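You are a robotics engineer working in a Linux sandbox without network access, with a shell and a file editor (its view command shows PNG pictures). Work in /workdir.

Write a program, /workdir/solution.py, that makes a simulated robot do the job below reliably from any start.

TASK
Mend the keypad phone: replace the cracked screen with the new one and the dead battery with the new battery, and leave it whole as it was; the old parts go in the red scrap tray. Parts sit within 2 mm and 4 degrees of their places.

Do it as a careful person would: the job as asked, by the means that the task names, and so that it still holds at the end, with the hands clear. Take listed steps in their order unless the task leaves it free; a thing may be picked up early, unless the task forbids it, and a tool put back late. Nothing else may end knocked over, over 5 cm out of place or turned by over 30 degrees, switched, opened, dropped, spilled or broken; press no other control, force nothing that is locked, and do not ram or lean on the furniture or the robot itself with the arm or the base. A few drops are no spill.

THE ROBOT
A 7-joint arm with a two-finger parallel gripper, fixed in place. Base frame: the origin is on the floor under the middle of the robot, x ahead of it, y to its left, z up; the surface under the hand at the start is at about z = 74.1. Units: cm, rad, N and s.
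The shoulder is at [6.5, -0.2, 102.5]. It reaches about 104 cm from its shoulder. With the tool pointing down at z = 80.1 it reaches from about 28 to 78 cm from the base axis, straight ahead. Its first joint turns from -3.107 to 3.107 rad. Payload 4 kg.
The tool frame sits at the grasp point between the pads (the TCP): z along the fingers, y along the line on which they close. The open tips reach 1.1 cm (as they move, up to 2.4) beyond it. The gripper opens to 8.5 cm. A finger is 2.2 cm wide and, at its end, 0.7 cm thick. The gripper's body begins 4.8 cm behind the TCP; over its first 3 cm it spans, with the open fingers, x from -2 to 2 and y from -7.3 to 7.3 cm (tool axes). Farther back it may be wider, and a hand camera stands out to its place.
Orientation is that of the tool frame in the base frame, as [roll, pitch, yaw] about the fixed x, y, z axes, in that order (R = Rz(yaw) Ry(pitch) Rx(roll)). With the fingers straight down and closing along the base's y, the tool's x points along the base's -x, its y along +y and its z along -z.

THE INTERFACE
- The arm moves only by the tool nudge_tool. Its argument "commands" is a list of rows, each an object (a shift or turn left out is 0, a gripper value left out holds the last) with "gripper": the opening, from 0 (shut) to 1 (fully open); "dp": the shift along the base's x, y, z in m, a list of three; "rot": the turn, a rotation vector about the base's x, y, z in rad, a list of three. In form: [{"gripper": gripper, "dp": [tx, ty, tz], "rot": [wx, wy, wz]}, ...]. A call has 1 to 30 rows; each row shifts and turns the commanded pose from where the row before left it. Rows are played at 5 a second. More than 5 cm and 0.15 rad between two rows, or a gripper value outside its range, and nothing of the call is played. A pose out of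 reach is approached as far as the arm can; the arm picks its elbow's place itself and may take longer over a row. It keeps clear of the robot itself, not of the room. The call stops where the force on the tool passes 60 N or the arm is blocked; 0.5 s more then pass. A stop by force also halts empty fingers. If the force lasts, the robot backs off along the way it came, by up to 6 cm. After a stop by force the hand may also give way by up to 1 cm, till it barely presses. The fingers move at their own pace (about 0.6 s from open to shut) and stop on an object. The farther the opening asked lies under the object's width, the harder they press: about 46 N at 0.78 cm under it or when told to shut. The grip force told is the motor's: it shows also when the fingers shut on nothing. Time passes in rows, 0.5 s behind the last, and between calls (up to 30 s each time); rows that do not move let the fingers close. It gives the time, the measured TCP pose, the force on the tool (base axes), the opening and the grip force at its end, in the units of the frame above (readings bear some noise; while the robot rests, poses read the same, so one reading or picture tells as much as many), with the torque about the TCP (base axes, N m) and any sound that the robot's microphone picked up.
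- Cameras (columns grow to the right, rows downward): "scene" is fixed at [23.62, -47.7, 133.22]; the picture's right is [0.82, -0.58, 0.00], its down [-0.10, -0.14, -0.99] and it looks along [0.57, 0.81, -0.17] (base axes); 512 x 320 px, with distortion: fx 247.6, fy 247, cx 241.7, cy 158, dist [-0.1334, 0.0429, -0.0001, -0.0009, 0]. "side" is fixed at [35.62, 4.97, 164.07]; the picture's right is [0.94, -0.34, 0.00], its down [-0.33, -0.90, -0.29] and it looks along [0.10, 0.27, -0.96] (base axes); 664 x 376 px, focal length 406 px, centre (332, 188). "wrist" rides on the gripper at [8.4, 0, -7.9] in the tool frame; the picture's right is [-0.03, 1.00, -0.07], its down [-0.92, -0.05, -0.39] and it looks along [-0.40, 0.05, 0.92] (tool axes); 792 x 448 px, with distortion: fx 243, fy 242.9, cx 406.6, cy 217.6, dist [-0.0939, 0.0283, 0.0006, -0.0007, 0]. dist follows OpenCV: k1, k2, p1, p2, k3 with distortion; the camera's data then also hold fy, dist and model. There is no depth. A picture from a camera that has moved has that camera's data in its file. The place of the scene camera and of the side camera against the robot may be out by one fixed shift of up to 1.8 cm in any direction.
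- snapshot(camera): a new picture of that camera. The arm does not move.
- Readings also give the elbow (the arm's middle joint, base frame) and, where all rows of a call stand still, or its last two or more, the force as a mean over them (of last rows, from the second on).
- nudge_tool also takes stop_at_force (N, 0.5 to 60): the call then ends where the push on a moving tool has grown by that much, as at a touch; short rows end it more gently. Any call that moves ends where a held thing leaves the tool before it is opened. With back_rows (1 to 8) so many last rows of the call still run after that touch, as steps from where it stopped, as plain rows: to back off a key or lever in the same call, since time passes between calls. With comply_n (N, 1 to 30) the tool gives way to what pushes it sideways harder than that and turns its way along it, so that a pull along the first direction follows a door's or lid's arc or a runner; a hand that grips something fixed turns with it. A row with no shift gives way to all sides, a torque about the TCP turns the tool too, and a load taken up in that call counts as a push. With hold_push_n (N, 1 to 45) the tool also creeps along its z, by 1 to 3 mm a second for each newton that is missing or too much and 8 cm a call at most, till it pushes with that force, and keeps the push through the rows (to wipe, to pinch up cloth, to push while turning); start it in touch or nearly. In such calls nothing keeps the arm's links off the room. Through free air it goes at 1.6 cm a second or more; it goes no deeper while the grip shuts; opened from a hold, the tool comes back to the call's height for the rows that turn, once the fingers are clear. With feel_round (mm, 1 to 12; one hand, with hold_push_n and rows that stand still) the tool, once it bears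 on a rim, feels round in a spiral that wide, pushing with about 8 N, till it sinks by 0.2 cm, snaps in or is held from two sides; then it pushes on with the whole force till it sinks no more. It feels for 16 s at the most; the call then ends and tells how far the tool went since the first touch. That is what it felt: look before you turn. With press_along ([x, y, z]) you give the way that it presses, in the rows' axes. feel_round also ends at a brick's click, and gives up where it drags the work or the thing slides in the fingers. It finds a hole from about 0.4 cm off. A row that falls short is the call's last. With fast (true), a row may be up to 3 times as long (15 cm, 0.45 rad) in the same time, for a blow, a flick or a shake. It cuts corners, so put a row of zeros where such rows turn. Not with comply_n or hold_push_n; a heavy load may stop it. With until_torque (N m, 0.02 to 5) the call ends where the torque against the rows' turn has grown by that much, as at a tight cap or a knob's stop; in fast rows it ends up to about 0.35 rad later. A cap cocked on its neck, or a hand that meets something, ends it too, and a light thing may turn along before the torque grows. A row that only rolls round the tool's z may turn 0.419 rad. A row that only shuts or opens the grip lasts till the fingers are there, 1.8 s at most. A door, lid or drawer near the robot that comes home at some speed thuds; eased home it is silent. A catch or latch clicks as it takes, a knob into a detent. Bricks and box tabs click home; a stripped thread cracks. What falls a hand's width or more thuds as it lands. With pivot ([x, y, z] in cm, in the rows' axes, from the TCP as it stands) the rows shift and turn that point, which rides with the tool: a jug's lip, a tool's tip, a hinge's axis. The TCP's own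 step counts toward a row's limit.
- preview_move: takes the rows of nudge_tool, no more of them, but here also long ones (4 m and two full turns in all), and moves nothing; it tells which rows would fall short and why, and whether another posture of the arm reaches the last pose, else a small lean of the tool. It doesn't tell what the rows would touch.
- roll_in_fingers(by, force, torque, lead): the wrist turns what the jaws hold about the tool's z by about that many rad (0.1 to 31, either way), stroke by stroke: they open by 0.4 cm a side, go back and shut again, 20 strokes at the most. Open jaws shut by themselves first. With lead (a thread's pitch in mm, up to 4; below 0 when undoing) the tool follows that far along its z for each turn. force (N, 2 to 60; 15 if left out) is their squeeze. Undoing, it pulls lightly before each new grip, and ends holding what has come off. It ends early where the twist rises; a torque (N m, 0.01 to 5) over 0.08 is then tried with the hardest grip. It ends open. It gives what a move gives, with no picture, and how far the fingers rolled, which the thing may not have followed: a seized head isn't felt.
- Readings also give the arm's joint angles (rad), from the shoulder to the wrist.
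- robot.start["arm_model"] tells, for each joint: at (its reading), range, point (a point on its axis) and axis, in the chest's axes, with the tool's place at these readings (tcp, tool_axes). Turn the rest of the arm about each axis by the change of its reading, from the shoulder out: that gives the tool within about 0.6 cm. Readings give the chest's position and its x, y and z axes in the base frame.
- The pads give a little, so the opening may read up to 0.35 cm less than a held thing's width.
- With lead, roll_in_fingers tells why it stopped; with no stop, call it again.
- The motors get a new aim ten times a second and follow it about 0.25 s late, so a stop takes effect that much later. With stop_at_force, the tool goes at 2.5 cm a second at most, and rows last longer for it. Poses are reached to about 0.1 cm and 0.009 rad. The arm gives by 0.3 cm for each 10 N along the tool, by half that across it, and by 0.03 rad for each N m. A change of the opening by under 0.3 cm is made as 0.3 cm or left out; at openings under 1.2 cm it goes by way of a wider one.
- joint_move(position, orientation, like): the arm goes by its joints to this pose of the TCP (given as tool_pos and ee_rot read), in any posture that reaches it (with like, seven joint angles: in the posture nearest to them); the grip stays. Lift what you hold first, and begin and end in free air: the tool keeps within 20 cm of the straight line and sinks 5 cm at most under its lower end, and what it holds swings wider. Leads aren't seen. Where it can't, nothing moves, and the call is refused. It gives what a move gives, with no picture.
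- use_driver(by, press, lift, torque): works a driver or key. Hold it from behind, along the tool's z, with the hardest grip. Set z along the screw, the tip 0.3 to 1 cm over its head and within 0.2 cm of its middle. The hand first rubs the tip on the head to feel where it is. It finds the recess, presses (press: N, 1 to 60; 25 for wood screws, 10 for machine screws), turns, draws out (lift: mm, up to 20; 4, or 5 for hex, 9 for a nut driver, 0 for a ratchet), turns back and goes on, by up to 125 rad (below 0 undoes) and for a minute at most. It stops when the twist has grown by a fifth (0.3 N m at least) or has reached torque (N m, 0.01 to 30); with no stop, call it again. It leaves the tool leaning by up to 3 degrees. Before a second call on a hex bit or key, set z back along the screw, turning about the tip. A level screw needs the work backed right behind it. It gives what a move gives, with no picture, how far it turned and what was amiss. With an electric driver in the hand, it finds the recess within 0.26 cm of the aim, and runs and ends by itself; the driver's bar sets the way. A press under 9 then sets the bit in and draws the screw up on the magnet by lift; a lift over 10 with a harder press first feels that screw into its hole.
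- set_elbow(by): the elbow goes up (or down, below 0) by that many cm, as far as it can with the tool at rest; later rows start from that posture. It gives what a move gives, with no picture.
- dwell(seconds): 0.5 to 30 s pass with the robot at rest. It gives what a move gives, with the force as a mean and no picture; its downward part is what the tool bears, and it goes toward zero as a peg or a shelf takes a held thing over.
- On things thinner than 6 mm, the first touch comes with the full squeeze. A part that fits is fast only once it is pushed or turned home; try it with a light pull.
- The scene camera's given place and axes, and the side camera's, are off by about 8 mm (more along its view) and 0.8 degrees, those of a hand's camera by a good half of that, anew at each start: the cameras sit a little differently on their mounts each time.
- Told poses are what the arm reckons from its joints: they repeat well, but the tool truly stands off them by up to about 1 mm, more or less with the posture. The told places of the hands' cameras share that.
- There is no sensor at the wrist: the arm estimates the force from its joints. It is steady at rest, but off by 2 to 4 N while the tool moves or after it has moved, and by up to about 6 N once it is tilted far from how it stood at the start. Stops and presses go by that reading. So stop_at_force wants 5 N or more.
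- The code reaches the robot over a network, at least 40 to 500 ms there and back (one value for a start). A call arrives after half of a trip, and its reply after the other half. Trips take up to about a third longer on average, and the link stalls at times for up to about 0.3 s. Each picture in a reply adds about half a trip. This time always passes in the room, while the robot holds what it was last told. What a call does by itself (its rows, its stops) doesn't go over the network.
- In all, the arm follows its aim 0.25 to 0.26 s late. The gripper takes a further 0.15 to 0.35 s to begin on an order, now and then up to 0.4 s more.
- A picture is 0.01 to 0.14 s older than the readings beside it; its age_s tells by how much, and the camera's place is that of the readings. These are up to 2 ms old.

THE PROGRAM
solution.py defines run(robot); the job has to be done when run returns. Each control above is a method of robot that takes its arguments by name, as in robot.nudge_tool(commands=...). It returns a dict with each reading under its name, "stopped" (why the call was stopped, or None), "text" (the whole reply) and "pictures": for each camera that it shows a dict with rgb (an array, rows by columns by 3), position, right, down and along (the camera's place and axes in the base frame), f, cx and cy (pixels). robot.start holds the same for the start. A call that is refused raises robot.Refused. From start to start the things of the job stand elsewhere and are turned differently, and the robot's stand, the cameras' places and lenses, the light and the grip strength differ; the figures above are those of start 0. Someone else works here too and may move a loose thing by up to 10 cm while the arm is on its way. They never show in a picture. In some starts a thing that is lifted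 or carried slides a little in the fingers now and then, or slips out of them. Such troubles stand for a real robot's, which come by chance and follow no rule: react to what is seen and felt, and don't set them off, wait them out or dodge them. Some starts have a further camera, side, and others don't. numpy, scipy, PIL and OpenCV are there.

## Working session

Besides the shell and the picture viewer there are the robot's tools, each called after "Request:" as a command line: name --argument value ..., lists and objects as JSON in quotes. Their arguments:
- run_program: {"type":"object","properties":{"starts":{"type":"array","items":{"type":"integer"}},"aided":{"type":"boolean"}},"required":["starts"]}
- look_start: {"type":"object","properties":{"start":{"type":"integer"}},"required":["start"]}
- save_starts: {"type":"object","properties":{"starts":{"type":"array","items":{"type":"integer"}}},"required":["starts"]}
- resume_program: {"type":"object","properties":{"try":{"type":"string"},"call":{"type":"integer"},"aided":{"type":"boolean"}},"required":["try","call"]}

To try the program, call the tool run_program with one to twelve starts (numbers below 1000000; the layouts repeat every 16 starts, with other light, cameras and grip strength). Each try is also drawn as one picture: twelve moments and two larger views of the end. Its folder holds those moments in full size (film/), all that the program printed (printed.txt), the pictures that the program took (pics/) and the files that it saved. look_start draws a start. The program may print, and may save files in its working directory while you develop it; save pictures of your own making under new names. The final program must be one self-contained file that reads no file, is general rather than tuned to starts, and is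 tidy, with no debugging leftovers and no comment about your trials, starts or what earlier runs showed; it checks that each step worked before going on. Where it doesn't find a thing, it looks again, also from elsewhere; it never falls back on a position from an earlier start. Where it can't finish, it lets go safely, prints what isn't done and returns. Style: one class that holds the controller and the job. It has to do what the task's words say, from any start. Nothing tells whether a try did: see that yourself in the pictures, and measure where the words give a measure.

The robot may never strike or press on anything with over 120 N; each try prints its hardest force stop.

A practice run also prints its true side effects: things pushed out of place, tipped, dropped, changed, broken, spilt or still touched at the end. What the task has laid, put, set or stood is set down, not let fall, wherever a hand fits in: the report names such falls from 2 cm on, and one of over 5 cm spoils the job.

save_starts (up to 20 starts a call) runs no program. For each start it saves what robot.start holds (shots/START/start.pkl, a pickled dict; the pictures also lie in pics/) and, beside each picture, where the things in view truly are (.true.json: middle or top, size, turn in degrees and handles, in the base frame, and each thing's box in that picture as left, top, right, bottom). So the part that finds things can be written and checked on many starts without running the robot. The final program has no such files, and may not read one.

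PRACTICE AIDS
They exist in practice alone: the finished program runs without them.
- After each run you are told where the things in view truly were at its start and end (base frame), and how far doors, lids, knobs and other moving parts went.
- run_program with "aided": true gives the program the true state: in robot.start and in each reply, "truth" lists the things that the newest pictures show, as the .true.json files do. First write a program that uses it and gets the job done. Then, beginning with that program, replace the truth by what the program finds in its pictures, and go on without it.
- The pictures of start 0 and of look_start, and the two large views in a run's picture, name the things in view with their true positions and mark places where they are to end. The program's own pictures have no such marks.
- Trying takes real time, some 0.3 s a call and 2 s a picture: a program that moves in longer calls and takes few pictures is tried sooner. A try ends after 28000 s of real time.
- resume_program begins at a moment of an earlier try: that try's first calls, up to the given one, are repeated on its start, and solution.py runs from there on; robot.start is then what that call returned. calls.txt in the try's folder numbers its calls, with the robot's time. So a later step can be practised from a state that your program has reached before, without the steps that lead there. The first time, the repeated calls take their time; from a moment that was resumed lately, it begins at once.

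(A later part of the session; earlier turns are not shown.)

```bash
cd /workdir/dev && wc -l main.py && sed -n 1,330p main.py
```

```text
969 main.py
"""Mends the keypad phone: a new screen and a new battery go in, the old ones go to the scrap tray.

Lengths are in cm, angles in rad, and poses are 4x4 matrices. A part's frame lies in the middle
of its underside, with x toward the phone's screen end and z up. Sizes are nominal: the program
measures the factor by which this phone differs from them.
"""
from itertools import product
from types import SimpleNamespace

import cv2
import numpy as np
from numpy.linalg import inv, norm
from scipy import ndimage
from scipy.spatial.transform import Rotation

UP = np.array([0.0, 0.0, 1.0])
OPEN = 8.5
UPPER_ARM, FOREARM, HAND = 42.1, 31.4, 30.95
ROUGH_TABLE_Z = 74.1

NAVY, WHITE, BLACK, GREY = (45, 60, 115), (215, 215, 215), (45, 45, 48), (140, 140, 145)
GREEN, RED, AMBER, ORANGE = (50, 160, 80), (210, 60, 65), (210, 145, 55), (205, 90, 40)
PCB, TAN, BROWN, SILVER, SHADE = (40, 95, 70), (150, 125, 85), (105, 85, 55), (180, 180, 180), (60, 75, 100)
GROUNDS = MAT, TRAY, HOLDER = (100, 150, 180), (170, 50, 45), (50, 70, 65)

# How things look from above, as rectangles painted in turn: x, y, length, width, height, colour.
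# A window has no colour; a blotch without sharp edges has no height.
KEYS = [(0.835 * row, 1.24 * column, 0.7, 1.1, 0.87, WHITE) for row in range(-2, 3) for column in (-1, 0, 1)]
KEYS += [(1.66, 1.23, 0.37, 0.78, 0.87, GREEN), (1.66, -1.23, 0.37, 0.78, 0.87, RED)]
KEYPAD = [(0, 0, 4.68, 4.18, 0.45, GREY)] + KEYS
COVER = [(0, 0, 12.7, 5.57, 1.73, NAVY), (-2.7, 0, 4.28, 3.78, 1.73, None),
         (2.43, 0, 3.73, 3.54, 1.73, None), (5.29, 0, 0.23, 1.4, 1.73, GREY)]
PHONE = [patch[:5] + (patch[5] or BLACK,) for patch in COVER]
PHONE += [(x - 2.7, y, length, width, z + 1, colour) for x, y, length, width, z, colour in KEYS]
SCREEN = [(0, 0, 4.58, 3.98, 0.45, WHITE), (0.23, 0, 3.83, 3.69, 0.45, BLACK), (-1.9, 0, 0.485, 3.7, 0.45, AMBER)]
NEW_BATTERY = [(0, 0, 5.37, 3.58, 0.8, WHITE), (2.13, 0, 0.88, 3.32, 0.8, GREEN),
               (1.08, 0, 0.75, 2.5, None, GREY), (-1.72, 0.04, 0.65, 2.0, 0.8, GREY)]
DEAD_BATTERY = [(0, 0, 5.37, 3.58, 0.8, TAN), (2.13, 0, 0.88, 3.32, 0.8, BROWN), (-1.75, 0, 0.88, 2.4, 0.8, WHITE)]
EARPIECE = [(0, 0, 0.9, 1.8, 0.4, BLACK), (0, 0, 0.45, 1.3, 0.4, GREY)]
MICROPHONE = [(0, 0, 0.6, 1.2, 0.48, ORANGE), (0, 0, 0.22, 0.22, 0.48, BLACK)]
BOARD = [(0, 0, 11.95, 4.78, 0.16, PCB), (2.19, 0, 2.21, 2.82, 0.16, SILVER)]
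BOARD += [(4.35, side * 2.11, 0.6, 0.16, 0.3, WHITE) for side in (-1, 1)]
BOARD += [(4.65, side * 1.85, 0.16, 0.6, 0.3, WHITE) for side in (-1, 1)]
BOARD += [(x + seat, y, length, width, z + 0.16, colour) for look, seat in ((KEYPAD, -2.7), (EARPIECE, 5.33))
          for x, y, length, width, z, colour in look]

# Per part: its look, its seat in the phone, where the fingertips take it (x, z), and the height
# in the phone at which it can pass in and out sideways.
PARTS = {
    "cover": (COVER, (0, 0, 0.12), (0, 0.25), 2.9),
    "cracked screen": (SCREEN, (2.26, 0, 1.0), (0, 0.06), 1.65),
    "new screen": (SCREEN, (2.26, 0, 1.0), (0, 0.06), 1.65),
    "board": (BOARD, (0, 0, 0.84), (2.2, -0.7), 2.1),
    "dead battery": (DEAD_BATTERY, (-0.78, 0, 0), (0, 0.12), 1.2),
    "new battery": (NEW_BATTERY, (-0.78, 0, 0), (0, 0.12), 1.2),
    "keypad": (KEYPAD, (-2.7, 0, 1.0), (0, 0.1), 1.7),
    "earpiece": (EARPIECE, (5.33, 0, 1.0), (0, 0.2), 1.7),
    "microphone": (MICROPHONE, (-5.52, 0, 1.0), (-0.85, 0.23), 2.1),
}
BOARD_ON_COVER = (5.75, 0, 1.73)


class PhoneMender:
    """The controller and the job."""

    def __init__(self, robot):
        self.robot = robot
        self.sounds = ""
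        self.read(robot.start)
        self.aim = self.tool.copy()
        self.shoulder = np.add(robot.start["chest position"], (6, 0, 0))
        self.gains = np.ones(3, np.float32)
        self.camera_fix = np.eye(4)
        self.mount = inv(self.tool) @ self.make_view(robot.start["pictures"]["wrist"]).pose
        self.scale = 1.0
        self.mat_z = ROUGH_TABLE_Z
        self.mat_tint = self.phone = self.tray = self.map = self.held = self.width = None
        self.close_views = []
        self.parts = {}

    # ------------------------------------------------------------------ the job

    def mend(self):
        parts = self.parts
        steps = [
            ("find the phone", self.find_phone),
            ("take the cover off", self.park_cover),
            ("scrap the cracked screen", lambda: self.scrap(parts["cracked screen"])),
            ("lift the board out", self.park_board),
            ("scrap the dead battery", lambda: self.scrap(parts["dead battery"])),
            ("fit the new battery", lambda: self.install(parts["new battery"])),
            ("refit the board", self.refit_board),
            ("fit the new screen", lambda: self.install(parts["new screen"])),
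            ("close the cover", self.close_cover),
            ("check the scrap tray", lambda: [self.scrap(parts[name]) for name in ("cracked screen", "dead battery")]),
        ]
        try:
            while steps:
                steps[0][1]()
                steps.pop(0)
            print("The phone is mended and the old parts are in the scrap tray.")
        except (RuntimeError, self.robot.Refused) as trouble:
            print(f"Stopped: {trouble}. Not done: {', '.join(name for name, _ in steps)}.")
        self.withdraw()

    def park_cover(self):
        cover, spot = self.parts["cover"], self.free_spot(-7, 12.5, 4)
        self.transfer(cover, lambda: spot, lambda pose: self.misfit(cover, pose, spot).max())

    def park_board(self):
        """Lays the board, with the small parts that ride on it, on the cover.

        It is too thin to be pinched off the mat, so one end is left overhanging for the fingers.
        """
        board, cover = self.parts["board"], self.parts["cover"]
        spot = self.locate(cover) @ self.pose(np.multiply(BOARD_ON_COVER, self.scale))
        self.transfer(board, lambda: spot, lambda pose: self.misfit(board, pose, spot).max())

    def scrap(self, part):
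        self.transfer(part, self.tray_spot, lambda pose: 0 if self.in_tray(pose) else np.inf)

    def install(self, part, tolerance=(0.16, 0.16, 0.12)):
        self.transfer(part, lambda: part.seat, lambda pose: (self.misfit(part, pose, part.seat) / tolerance).max())

    def refit_board(self):
        """Puts the board back, and sees to it that the small parts still sit on it."""
        board = self.parts["board"]
        self.install(board)
        play = self.raised(board.pose, board.seat[2, 3] - board.pose[2, 3]) @ inv(board.seat)
        for name in ("keypad", "microphone", "earpiece", "new screen"):
            self.parts[name].seat = play @ self.parts[name].seat
        for name in ("keypad", "microphone", "earpiece"):
            self.install(self.parts[name], 0.18)

    def close_cover(self):
        cover = self.parts["cover"]
        self.sounds = ""
        for _ in range(3):
            self.install(cover, 0.25)
            if "snap" in self.sounds or self.press_cover():
                return
            self.locate(cover)
            self.bring(cover, cover.seat)
        raise RuntimeError("the cover doesn't snap shut")

    def press_cover(self):
        """Presses the cover home with the fingertips, harder and harder until it snaps."""
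        self.touch_cover()
        while "snap" not in self.sounds and self.force[2] < 48 and self.lag() < 5:
            if not self.move(self.raised(self.aim, -0.2)):
                break
        self.move(self.tool, step=0.5)
        self.move(self.raised(self.tool, 2), step=0.5)
        return "snap" in self.sounds

    def transfer(self, part, find_goal, error):
        """Brings a part to its goal from wherever it is seen, until the error of its pose is about 1 or less."""
        for attempt in range(7):
            if error(self.locate(part)) < 1 + 0.1 * attempt:
                return
            self.bring(part, find_goal())
        if error(self.locate(part)) > 1.7:
            raise RuntimeError(f"the {part.name} doesn't get to its place")

    def withdraw(self):
        if self.held is not None:
            self.touch_down(7)
            self.release()
        self.travel(self.viewpoint(self.tool[:3, 3], 18), OPEN)

    # ------------------------------------------------------------------ handling a part

    def bring(self, part, goal):
        """One try at moving a part. One that can't go there in a good grasp is first laid on the mat."""
        grasps = self.plan_grasps(part)
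        if not grasps:
            return self.drag(part)
        grasp = next((grasp for grasp in grasps if self.serves(part, grasp, goal)), None)
        if grasp is None:
            room = part.size[0] / 2 + 1.5
            spot = self.free_spot(-room, room, room)[:3, 3]
            for turn, grasp in product((0, 0.5, -0.5, 1, -1, 1.5, -1.5), grasps):
                goal = self.pose(spot, UP * (self.heading(self.phone) + turn))
                if self.serves(part, grasp, goal):
                    break
            else:
                return self.drag(part)
        if not (self.pick(part, grasp) and self.carry(part, goal)):
            return self.let_go(part)
        if goal is part.seat:
            self.insert(part)
        else:
            self.set_down(part, goal)
        part.pose = self.tool @ self.held
        self.release()

    def plan_grasps(self, part):
        """The good grasps of the part as it lies, best first; each has the tool's pose in the part's frame."""
        middle, depth = np.multiply(part.grip, self.scale)
        grasps = []
        for option in product(range(4), (0, 0.1, 0.2, 0.3, 0.4, 0.5, -0.1, -0.2, -0.35), (0, 0.5, -0.5, 1, -1, 1.5, -1.5)):
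            quarters, lean, shift = option
            length, width = np.roll(part.size[:2], quarters)
            if width > OPEN - 0.8 or abs(shift) > length / 2 - 0.3:
                continue
            tips = (shift + np.clip(2 * lean, -0.4, 0.4), 0, depth + 1.1 * abs(np.sin(lean)))
            tool = (part.pose @ self.pose((middle * (1 - quarters % 2), 0, 0), UP * quarters * np.pi / 2)
                    @ self.hand(tips, 0, lean) @ self.pose(-UP * self.tip_length(width)))
            lift = max(0, self.mat_z - 0.08 - self.apply(tool, self.fingers(width))[..., 2].min())
            tool = self.raised(tool, lift)
            if self.reachable(tool) and not self.collides(part, tool, width):
                cost = (10 * abs(lean) + 2 * abs(shift) + 2 * (quarters > 0) + 20 * lift + 3 * self.overhang(tool)
                        + 60 * np.sqrt(self.obstructed(self.apply(tool, self.fingers(width)[0])).mean())
                        + sum(15 / (1 + norm(np.subtract(option, missed))) ** 2 for missed in part.missed))
                grasps.append(SimpleNamespace(pose=inv(part.pose) @ tool, width=width, option=option, cost=cost))
        grasps.sort(key=lambda grasp: grasp.cost)
        return [grasp for grasp in grasps if grasp.cost < min(50, grasps[0].cost + 12)]

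    def serves(self, part, grasp, goal):
        """Whether the part can be left at the goal in this grasp; its seat takes it only by its sides."""
        here, there = part.pose @ grasp.pose, goal @ grasp.pose
        turn = self.heading(inv(self.phone) @ there) - self.heading(inv(self.phone) @ here)
        return (not (goal is part.seat and grasp.option[0]) and abs(turn) < 2.9
                and self.reachable(there) and not self.collides(part, there, grasp.width))

    def fingers(self, width):
        """Points that the fingers sweep as they close on that width, in layers from their ends up."""
        layers = []
        for height, thickness in ((0, 0.7), (1.5, 1.0), (3, 1.4), (4.5, 2.4), (6, 3.6)):
            across = width / 2 + np.linspace(0.25, 0.4 + thickness, 5)
            x, y = np.meshgrid(np.linspace(-1.2, 1.2, 9), np.append(across, -across))
            layers.append(np.stack([x, y, np.full_like(x, self.tip_length(width) - 0.05 - height)], -1))
        return np.array(layers)

    def collides(self, part, tool, width):
        """Whether the fingers would meet the holder, the phone from its side, or the parked cover."""
        cover, beside = self.parts["cover"], tool[2, 3] < self.phone[2, 3] + 1.2
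        blocks = [(self.phone, (8.5, 2.9 * self.scale, 1.9 if beside else -0.3))]
        if part is not cover:
            blocks.append((cover.pose, cover.size * (0.5, 0.5, 1)))
        for pose, extent in blocks:
            points = self.apply(inv(pose) @ tool, self.fingers(width))
            if ((abs(points[..., :2]) < extent[:2]).all(-1) & (points[..., 2] < extent[2])).any():
                return True
        return False

    def obstructed(self, points):
        """Which points lie low over something on the mat."""
        ground = points * (1, 1, 0) + UP * self.mat_z
        return ((points[..., 2] < self.mat_z + 0.95) & (self.mapped(self.map.beyond, ground) == 0)
                & ~self.bare_mat(self.close_views, ground))

    def pick(self, part, grasp):
        """Takes the part, if a last look from just above shows it still there."""
        tool, self.width, self.close_views = part.pose @ grasp.pose, grasp.width, []
        self.travel(tool @ self.pose(-2 * UP), grasp.width + 0.8)
        score, pose = self.fit(part.model, [self.snapshot()], part.pose, (0.5, 0.5, 0, 0, 0, 0.1))
        if score < 0.35 or self.misfit(part, pose, part.pose).max() > 0.35:
            return False
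        self.settle(tool @ self.pose(-1.5 * UP))
        if self.move(tool, step=0.3, stop_at_force=14) and self.lag() < 0.25:
            self.set_opening(grasp.width - 0.8)
            self.held = inv(self.tool) @ part.pose
            self.held[:3, :3] = inv(grasp.pose)[:3, :3]
            self.held[1, 3] = 0
            if self.holds():
                return True
        part.missed.append(grasp.option)
        return False

    def holds(self):
        return -0.5 < self.gap - self.width < 0.3

    def drag(self, part):
        """Draws a part that the fingers can't get round into the open, with their shut ends on its top."""
        top = self.apply(part.pose, (max(0, part.grip[0]) * self.scale, 0, part.size[2]))
        ways = [self.apply(self.pose(turn=UP * angle), (4, 0, 0)) for angle in np.arange(0, 2 * np.pi, 0.2)]
        outline = self.apply(part.pose, self.grid(*part.size[:2] / 2, 0.25))
        self.survey()
        way = max(ways, key=lambda way: self.mapped(self.map.room, outline + way).mean())
        self.close_views = []
        tools = [self.hand(top + 0.8 * UP, self.azimuth(top), lean) @ self.pose(-UP * self.tip_length(0))
                 for lean in (0, 0.2, 0.4, 0.6)]
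        self.travel(next(filter(self.reachable, tools), tools[-1]), 0)
        if self.touch_down(1.8) and self.move(self.pose(way) @ self.aim, step=0.4, stop_at_force=20):
            part.pose = self.pose(way) @ part.pose
        self.move(self.raised(self.tool, 2))

    def carry(self, part, goal):
        """Carries the held part low to above the goal; it enters and leaves its seat sideways."""
        start, low, lane = part.pose, self.mat_z + 4.5, self.phone[2, 3] + part.lane * self.scale
        from_seat, to_seat = self.misfit(part, start, part.seat).max() < 0.6, goal is part.seat
        stops = [(start, lane if from_seat else low), (goal, lane if to_seat else low)]
        if from_seat != to_seat:
            side = np.sign((inv(part.seat) @ (start if to_seat else goal))[1, 3])
            stops.insert(1, (part.seat @ self.pose((0, 7 * side, 0)), lane))
        free_way = [stop[:3, 3] for stop, _ in stops[int(from_seat):len(stops) - int(to_seat)]]
        if free_way and self.over_holder(np.linspace(free_way[0], free_way[-1]), 1.5).any():
            stops = [(stop, max(lane, self.phone[2, 3] + 2.6 * self.scale)) for stop in (start, goal)]
        for stop, height in stops:
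            above = self.raised(stop, max(height - stop[2, 3], 0.6))
            if not (self.move(above @ inv(self.held), step=0.4 if stop is start else 2.0) and self.holds()):
                return False
        return True

    def measure_held(self, part):
        """Looks whether the part has slid in the fingers, and if so, how it lies now."""
        view, expected = self.snapshot(), self.tool @ self.held
        score, pose = self.fit(part.model, [view], expected, (0.3, 0.03, 0, 0, 0.02, 0), (0.2, 0.12, 0.12))
        if score > 0.55 and self.misfit(part, pose, expected)[0] < 0.2 and self.misfit(part, pose, expected)[2] < 0.35:
            return
        seeds = [expected @ self.pose((along, 0, up), (0, pitch, 0))
                 for along, up, pitch in product((0, -0.6, 0.6), (0, -0.4), (0, -0.2, 0.2))]
        best, pose = max((self.fit(part.model, [view], seed, (0.3, 0.03, 0.02, 0, 0.05, 0)) for seed in seeds),
                         key=lambda fit: fit[0] - 0.1 * self.misfit(part, fit[1], expected).max())
        if best > max(0.6, score - 0.02):
            self.held = inv(self.tool) @ pose

    def insert(self, part):
        """Lowers the part into its seat; where it stays high, it feels for a lower place round about."""
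        self.measure_held(part)
        tries = []
        for x, y in ((0, 0), (0.14, 0), (-0.14, 0), (0, 0.12), (0, -0.12), (0.28, 0), (-0.28, 0)):
            tool = part.seat @ self.pose((x, y, 0)) @ inv(self.held)
            height = self.probe(tool)
            if height < 0.15 or not self.holds():
                return
            tries.append((height + 0.3 * np.hypot(x, y), tool))
            self.move(self.raised(tool, 0.6), step=0.3)
        self.probe(min(tries, key=lambda entry: entry[0])[1])
```

```bash
cd /workdir/dev && sed -n 330,680p main.py
```

```text
        self.probe(min(tries, key=lambda entry: entry[0])[1])

    def probe(self, tool):
        """Comes down lightly onto the pose; gives the height over it at which the hand is held up."""
        self.settle(self.raised(tool, 0.6))
        self.move(self.raised(tool, -0.17), step=0.12)
        return self.tool[2, 3] - tool[2, 3]

    def set_down(self, part, spot):
        if part.name == "board":
            self.measure_held(part)
            self.settle(self.raised(spot @ inv(self.held), 0.3))
            self.move(self.raised(spot @ inv(self.held), -0.08), step=0.1)
        else:
            self.move(self.raised(spot @ inv(self.held), 0.7), step=1.0, stop_at_force=14)
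            self.touch_down(2)

    def let_go(self, part):
        """Ends a failed try: what is still in the fingers is set down where it is."""
        if self.held is not None:
            if self.gap > self.width - 0.5:
                self.touch_down(7)
            part.pose = self.tool @ self.held
            self.release()
        self.move(self.raised(self.tool, 2), step=1.0)

    def release(self):
        self.move(self.raised(self.aim, max(0, self.lag() - 0.05)), step=0.2)
        self.set_opening(self.gap + 0.8)
        self.held = None
        self.move(self.raised(self.aim, 2), step=0.7)

    # ------------------------------------------------------------------ finding things

    def find_phone(self):
        """Finds the phone and calibrates the wrist camera, the heights and the sizes on it."""
        mat = self.find_mat()
        self.face(self.azimuth(mat))
        model = self.make_model(PHONE)
        for swing in (0, 0.3, -0.3, 0.6, -0.6):
            view = self.look(self.shoulder + self.apply(self.pose(turn=UP * swing), mat - self.shoulder), 28, 0.4)
            if any(self.calibrate(model, view, pose) for pose in self.search(model, [view], [self.mat_z + 3.4], 1.05)):
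                return self.list_parts()
        raise RuntimeError("the phone is not to be seen")

    def list_parts(self):
        for name, (look, place, grip, lane) in PARTS.items():
            model, seat = self.make_model(look), self.phone @ self.pose(np.multiply(place, self.scale))
            self.parts[name] = SimpleNamespace(name=name, model=model, size=model.size * self.scale, seat=seat, grip=grip,
                                               lane=lane, missed=[], pose=None if name.startswith("new") else seat)

    def find_mat(self):
        """The middle of the blue work mat, from the pictures at the start."""
        points = self.grid(100, 100, 1.0) + (*self.shoulder[:2], self.mat_z)
        radius = norm((points - self.shoulder)[..., :2], axis=-1)
        votes = np.zeros(radius.shape)
        for picture in self.robot.start["pictures"].values():
            view = self.make_view(picture)
            brightness = view.rgb.min(-1)
            white = np.median(self.tint(view.rgb[brightness >= np.percentile(brightness, 85)]), axis=0)
            blueness = (self.tint(self.colours(view, points)) - white).min(-1)
            votes = np.maximum(votes, np.clip(blueness - 0.1, 0, 0.08) * self.in_picture(view, points))
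        votes = ndimage.gaussian_filter(votes * (radius > 30) * (radius < 95), 18)
        return points.reshape(-1, 3)[np.where((radius > 45) & (radius < 70), votes, -1).argmax()]

    def calibrate(self, model, overview, pose):
        """Fits the phone's pose, its size and the camera's seat on the hand to views from all round."""
        top, yaw = pose[:3, 3] + UP * 1.73, self.heading(pose)
        views = [overview]
        for x, y, turn, lean in ((0, 0, 1.3, 0.5), (-1, 6, 0, 0.25), (1, 0, 0, 0), (-1, -6, 0, 0.25), (0, 0, -1.3, -0.1)):
            views.append(self.look(top + pose[:3, :3] @ (x, y, 0), 9, lean, yaw + turn))
        matches = []
        for view in views:
            heights = np.linspace(-0.2, 0.2, 9) * (view.pose[2, 3] - top[2])
            seeds = [seed for height in heights for _, seed in
                     self.candidates(model, view, top + UP * height, 4, 1, yaw + np.linspace(-0.14, 0.14, 5))]
            score, seen = max((self.fit(model, [view], seed, reaches=(0.3, 0.2, 0.12)) for seed in seeds),
                              key=lambda fit: fit[0], default=(0, None))
            if score > 0.5:
                matches.append(self.match(model, view, seen, 0.12))
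        if len(matches) < 5:
            return False
        spread = np.array((3, 3, 3, 0, 0, 0.3, 1, 1, 1, 0.03, 0.03, 0.03, 0.1))
        pose = self.solve(matches, self.solve(matches, pose, spread, 100), spread, 3)
        score, self.phone = self.fit(model, views, pose, spread, (0.15, 0.12, 0.12))
        if score < 0.62:
            self.camera_fix, self.scale = np.eye(4), 1.0
            return False
        self.phone[2, 3] = self.touch_cover() - 1.73 * self.scale
        self.move(self.raised(self.tool, 2))
        spread[2] = 0
        self.phone = self.fit(model, views, self.solve(matches, self.phone, spread, 3), spread, (0.15, 0.12))[1]
        self.mat_z = self.phone[2, 3] - 3.2 - 0.22 * self.scale
        self.balance_colours(overview)
        return True

    def touch_cover(self):
        """Sets the fingertips on the cover, beside the screen; gives the height at which they rest."""
        opening = 3.7 * self.scale
        tips = self.apply(self.phone, np.multiply((0.9, 0, 1.73), self.scale))
        tool = self.hand(tips + UP * (self.tip_length(opening) + 0.6), self.heading(self.phone))
        self.travel(tool, opening)
        self.settle(tool)
        if not self.touch_down(2):
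            raise RuntimeError("the fingers don't feel the cover")
        return self.tool[2, 3] - self.tip_length(self.gap)

    def balance_colours(self, view):
        """Takes the keys for white, and notes the mat's tint."""
        keys = self.apply(self.phone, (self.grid(1.4, 1.6, 0.1) + (-3.1, 0, 1.87)) * self.scale)
        white = self.colours(view, keys).mean((0, 1))
        self.gains = white.mean() / white
        around = self.apply(self.phone, self.grid(12, 20, 0.5)) * (1, 1, 0) + UP * self.mat_z
        self.mat_tint = np.median(self.tint(self.colours(view, around) * self.gains)[self.visible(view, around)], axis=0)

    def locate(self, part):
        """Measures where the part lies: near where it was, or else anywhere on the table."""
        if part.pose is not None and self.inspect(part, part.pose):
            return part.pose
        for height in (26, 17):
            for guess in self.search(part.model, self.survey(height), (self.mat_z + 0.4, self.phone[2, 3] + 1), 0.9):
                if self.inspect(part, guess):
                    return part.pose
        raise RuntimeError(f"the {part.name} is not to be found")

    def search(self, model, views, levels, least):
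        """The likeliest poses of the model at these heights, best first."""
        found = []
        for view, level in product(views, levels):
            centre = np.append(view.pose[:2, 3], level + model.size[2])
            found += [(likeness + self.judge(model, [view], seed)[0], seed)
                      for likeness, seed in self.candidates(model, view, centre, 24, 3)]
        places = []
        for score, pose in sorted(found, key=lambda entry: -entry[0]):
            if score > least and all(norm(pose[:2, 3] - other[:2, 3]) > 4 for other in places):
                places.append(pose)
        return places[:3]

    def inspect(self, part, guess):
        """Measures the part from three close views round the guess; tells whether it is there."""
        for _ in range(2):
            views = self.look_closely(guess[:3, 3])
            score, pose = self.recognise(part, views, guess)
            if score < 0.75:
                levels = {round(max(guess[2, 3], self.mat_z)), round(self.mat_z + 0.4)}
                for view, level in product(views, levels):
                    centre = np.append(guess[:2, 3], level + part.model.size[2])
                    for _, seed in self.candidates(part.model, view, centre, 12, 3):
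                        other_score, other = self.recognise(part, views, seed)
                        if other_score > score + 0.02:
                            score, pose = other_score, other
            if score < 0.62:
                return False
            near, guess = norm(pose[:2, 3] - guess[:2, 3]) < 3, pose
            if near:
                break
            self.close_views = []
        hover = self.apply(pose, self.corners(part))[:, 2].min() - self.mat_z
        part.pose = self.raised(pose, -hover) if -0.13 < hover < 0.27 else pose
        return True

    def recognise(self, part, views, seed):
        """Judges a part from the seed, either way round, and doesn't take one screen for the other."""
        score, pose = self.judge(part.model, views, seed)
        if score > 0.5:
            turned = self.judge(part.model, views, pose @ self.pose(turn=UP * np.pi))
            score, pose = max((score, pose), turned, key=lambda fit: fit[0] + 0.02 * fit[1][:3, 0] @ self.phone[:3, 0])
        if part.name.endswith("screen") and self.cracked(views, pose) != part.name.startswith("cracked"):
            score = 0
        return score, pose

    def cracked(self, views, screen):
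        """Whether the glass shows fine lines in every view; a glare shows in some only."""
        glass = self.apply(screen, (self.grid(1.4, 1.4, 0.04) + (0.23, 0, 0.45)) * self.scale)
        greys = [self.colours(view, glass).mean(-1) for view in views if self.visible(view, glass).all()]
        return min(((cv2.GaussianBlur(grey, (0, 0), 2) - cv2.GaussianBlur(grey, (0, 0), 6)).std() for grey in greys),
                   default=0) > 2

    def look_closely(self, point):
        """Three views of the place; the last ones serve as long as the hand has touched nothing."""
        level, span = (self.phone[2, 3], 5) if self.over_holder(point) else (self.mat_z, 6.5)
        centre = np.append(point[:2], level + 1)
        if not self.close_views or norm(centre - self.close_views[0].subject) > 3.2:
            frame = self.pose(centre, UP * self.azimuth(centre))
            self.close_views = [self.look(self.apply(frame, offset), 7, 0.25, self.azimuth(centre))
                                for offset in ((-1.5, span, 0), (-1.5, -span, 0), (1, 0, 0))]
            self.close_views[0].subject = centre
        return self.close_views

    def survey(self, height=26):
        """Looks over the whole mat and maps where it is bare."""
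        frame = self.raised(self.phone, self.mat_z - self.phone[2, 3])
        views = [self.look(self.apply(frame, (-1, y, 0)), height, 0.4) for y in (26, 9, -9, -26)]
        points = self.apply(frame, self.grid(40, 55, 0.5))
        bare = ndimage.binary_opening(self.bare_mat(views, points), iterations=2) & ~self.over_holder(points)
        pieces = ndimage.label(bare)[0]
        bare &= np.isin(pieces, pieces[self.over_holder(points, 5)])
        cover = self.parts["cover"]
        bare &= (abs(self.apply(inv(cover.pose), points))[..., :2] > cover.size[:2] / 2).any(-1)
        spanned = ndimage.distance_transform_edt(ndimage.distance_transform_edt(~bare) < 20) >= 20
        self.map = SimpleNamespace(frame=frame, points=points, room=0.5 * ndimage.distance_transform_edt(bare),
                                   beyond=0.5 * ndimage.distance_transform_edt(~spanned))
        return views

    def mapped(self, layer, points):
        cells = np.round(2 * self.apply(inv(self.map.frame), points)[..., 1::-1] + (np.array(layer.shape) - 1) / 2)
        return layer[tuple(np.moveaxis(np.clip(cells, 0, np.array(layer.shape) - 1).astype(int), -1, 0))]

    def overhang(self, tool):
        """How far the wrist camera stands out over the open mat, where the leaflet may be."""
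        camera = (tool @ self.mount)[:3, 3]
        return self.mapped(self.map.beyond, camera + 1.5 * self.phone[:3, 0])

    def free_spot(self, back, front, half_width):
        """A bare place on the mat near the phone, with that much room along and across it."""
        self.survey()
        outline = self.grid((front - back) / 2, half_width, 1.0).reshape(-1, 3) + ((front + back) / 2, 0, 0)
        places = self.map.points[::2, ::2][self.map.room[::2, ::2] > half_width]
        options = []
        for turn, lean in product(np.linspace(-1.6, 1.6, 17), (0, 0.2, 0.4)):
            yaw = self.heading(self.phone) + turn
            room = self.mapped(self.map.room, places[:, None] + self.apply(self.pose(turn=UP * yaw), outline)).min(1)
            costs = norm(places - self.phone[:3, 3], axis=1) + 6 * abs(turn) + 30 * lean - 12 * np.minimum(room, 2.5)
            options += [(cost, yaw, lean, place) for cost, place in zip(costs[room > 0], places[room > 0])]
        for _, yaw, lean, place in sorted(options, key=lambda option: option[0]):
            spot = self.pose(place, UP * yaw)
            tools = [self.hand(self.apply(spot, (x, 0, 4)), yaw, lean) for x in (0, max(0, front - 4))]
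            if all(self.reachable(tool) and self.overhang(tool) < 1 for tool in tools):
                return spot
        raise RuntimeError("there is no free place on the mat")

    def find_tray(self):
        """Measures the scrap tray's rim from straight above it."""
        for _ in range(4):
            close = self.tray is not None
            views = [self.look(self.tray.pose[:3, 3] - 2 * self.phone[:3, 0], 22, 0.4)] if close else self.survey()
            points = self.raised(self.map.frame, 2.5)
            points = self.apply(points, self.grid(30, 50, 0.2))
            redness = np.max([-self.tint(self.colours(view, points))[..., 0] * self.visible(view, points)
                              for view in views], axis=0)
            red = ndimage.binary_opening(redness > max(0.45, 0.68 * np.sort(redness, axis=None)[-800]))
            labels, count = ndimage.label(red)
            previous, self.tray = self.tray, None
            if count:
                rim = points[labels == 1 + np.bincount(labels.ravel())[1:].argmax()]
                middle, size, angle = cv2.minAreaRect(rim[:, :2].astype(np.float32))
                if min(size) > 5:
                    yaw = np.radians(angle + 90 * (size[1] > size[0]))
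                    self.tray = SimpleNamespace(pose=self.pose((*middle, self.mat_z + 0.4), UP * yaw),
                                                size=np.sort(size)[::-1], red=rim)
                    if close and norm(previous.pose[:2, 3] - middle) < 2.5:
                        return
        raise RuntimeError("the scrap tray is not to be found")

    def tray_spot(self):
        """A place in the emptier half of the tray, square to its walls."""
        self.find_tray()
        tray = self.tray
        halves = [self.apply(tray.pose, (side * 0.2 * tray.size[0], 0, 0)) for side in (-1, 1)]
        place = max(halves, key=lambda half: (norm((tray.red - half)[:, :2], axis=1) < 2.5).sum())
        turn = (self.heading(tray.pose) - self.azimuth(place) + np.pi / 4) % (np.pi / 2) - np.pi / 4
        return self.pose(place, UP * (self.azimuth(place) + turn))

    def in_tray(self, pose):
        if self.over_holder(pose[:3, 3]):
            return False
        self.find_tray()
        return (abs((inv(self.tray.pose) @ pose)[:3, 3]) < np.append(self.tray.size / 2 - 1.5, 1.6)).all()

    def bare_mat(self, views, points):
        """Which points on the table show the mat's colour in one of the views."""
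        bare = np.zeros(points.shape[:-1], bool)
        along = self.mat_tint / norm(self.mat_tint)
        for view in views:
            tint = self.tint(self.colours(view, points))
            bare |= ((tint @ along > 0.65 * norm(self.mat_tint)) & (abs(tint @ (along[1], -along[0])) < 0.15)
                     & self.visible(view, points))
        return bare

    # ------------------------------------------------------------------ fitting a look to pictures

    def make_model(self, look):
        """A look's template, its colour samples and its edges with the colour step across each."""
        colours = np.array([patch[5] or SHADE for patch in look] + [MAT], float)
        known = np.array([None not in patch for patch in look] + [False])
        edges = []
        for (number, (x, y, length, width, z, _)), (nx, ny) in product(enumerate(look), ((1, 0), (-1, 0), (0, 1), (0, -1))):
            side = width if nx else length
            count = 0 if z is None else max(2, round(side / 0.35))
            for along in (np.arange(count) - (count - 1) / 2) * 0.88 * side / max(count, 1):
                edges.append((x + nx * length / 2 + ny * along, y + ny * width / 2 + nx * along, z, nx, ny, 0, number))
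        points, normals, owner = np.split(np.array(edges), (3, 6), axis=1)
        deep, inside, outside = (self.paint(look, points + offset * normals) for offset in (-0.2, -0.02, 0.02))
        rim = ~(known[inside] & known[outside])
        keep = (inside == owner[:, 0]) & (outside < inside) & ~(rim & (deep != inside))
        steps = colours[outside] - colours[inside]
        size = np.array(look[0][2:5])
        canvas = self.paint(look, self.grid(*((size[:2] * 3.4 + 3) // 1 / 6 + 0.01), 1 / 18))
        face = self.grid(*(size[:2] / 2 - 0.1), 0.15).reshape(-1, 3)
        face = face[known[self.paint(look, face)]]
        face[:, 2] = [look[number][4] for number in self.paint(look, face)]
        return SimpleNamespace(
            size=size, points=points[keep], normals=normals[keep], rim=rim[keep],
            steps=(steps / (norm(steps, axis=1, keepdims=True) + 1e-9))[keep], wall=np.where(known[inside], 1, -1)[keep],
            templates=[cv2.GaussianBlur(self.tones(np.where(canvas[..., None] < 0, ground, colours[canvas])), (0, 0), 2.5)[::3, ::3]
                       for ground in GROUNDS],
            face=face, face_tones=self.tones(colours[self.paint(look, face)]))

    @staticmethod
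    def paint(look, points):
        """The number of the uppermost rectangle at each point, -1 beside them all."""
        numbers = np.full(points.shape[:-1], -1)
        for number, (x, y, length, width, _, _) in enumerate(look):
            numbers[(abs(points[..., 0] - x) < length / 2) & (abs(points[..., 1] - y) < width / 2)] = number
        return numbers

    def candidates(self, model, view, centre, radius, count, yaws=np.radians(np.arange(0, 360, 10))):
        """The best matches (likeness, pose) of the template in the level plane round the centre."""
        cell = self.scale / 6
        half = radius + norm(model.size) * self.scale / 2 + 1
        points = centre + self.grid(half, half, cell)
        seen = self.visible(view, points)
        if not seen.any():
            return []
        plan = self.tones(self.colours(view, points, 0.5 * cell * view.focal[0] / norm(view.pose[:3, 3] - centre)))
        plan[~seen] = np.median(plan[seen], axis=0)
        # Grain keeps blank areas from matching.
        plan += np.random.default_rng(0).normal(0, 5, plan.shape)
        found = []
        for yaw in yaws:
            turn = cv2.getRotationMatrix2D((len(plan) // 2,) * 2, np.degrees(yaw), 1)
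            turned = cv2.warpAffine(plan, turn, plan.shape[:2], flags=cv2.INTER_NEAREST)
            scores = np.max([cv2.matchTemplate(turned, each, cv2.TM_CCOEFF_NORMED) for each in model.templates], axis=0)
            for row, column in np.argwhere((scores == cv2.dilate(scores, np.ones((13, 13)))) & (scores > 0.3)):
                shift = cell * np.array((column - scores.shape[1] // 2, row - scores.shape[0] // 2, 0))
                if norm(shift) < radius:
                    found.append((scores[row, column], yaw, shift))
        best = []
        for likeness, yaw, shift in sorted(found, key=lambda entry: -entry[0]):
            pose = self.pose(centre, UP * yaw) @ self.pose(shift - UP * model.size[2] * self.scale)
            if all(norm(pose[:3, 3] - other[:3, 3]) > 1.5 or pose[:3, 0] @ other[:3, 0] < 0.8 for _, other in best):
                best.append((likeness, pose))
            if len(best) == count:
                break
        return best

    def judge(self, model, views, seed):
        """Fits the part from the seed; the score (0 to 1) counts both its edges and its colours."""
        reaches = np.minimum((0.5, 0.4, 0.3, 0.2, 0.12, 0.12), model.size[0] / 4)
        free = self.fit(model, views, seed, reaches=reaches)
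        fits = [self.fit(model, views, self.pose(start[:3, 3], UP * self.heading(start)), (1, 1, 0.5, 0, 0, 0.3), reaches)
```

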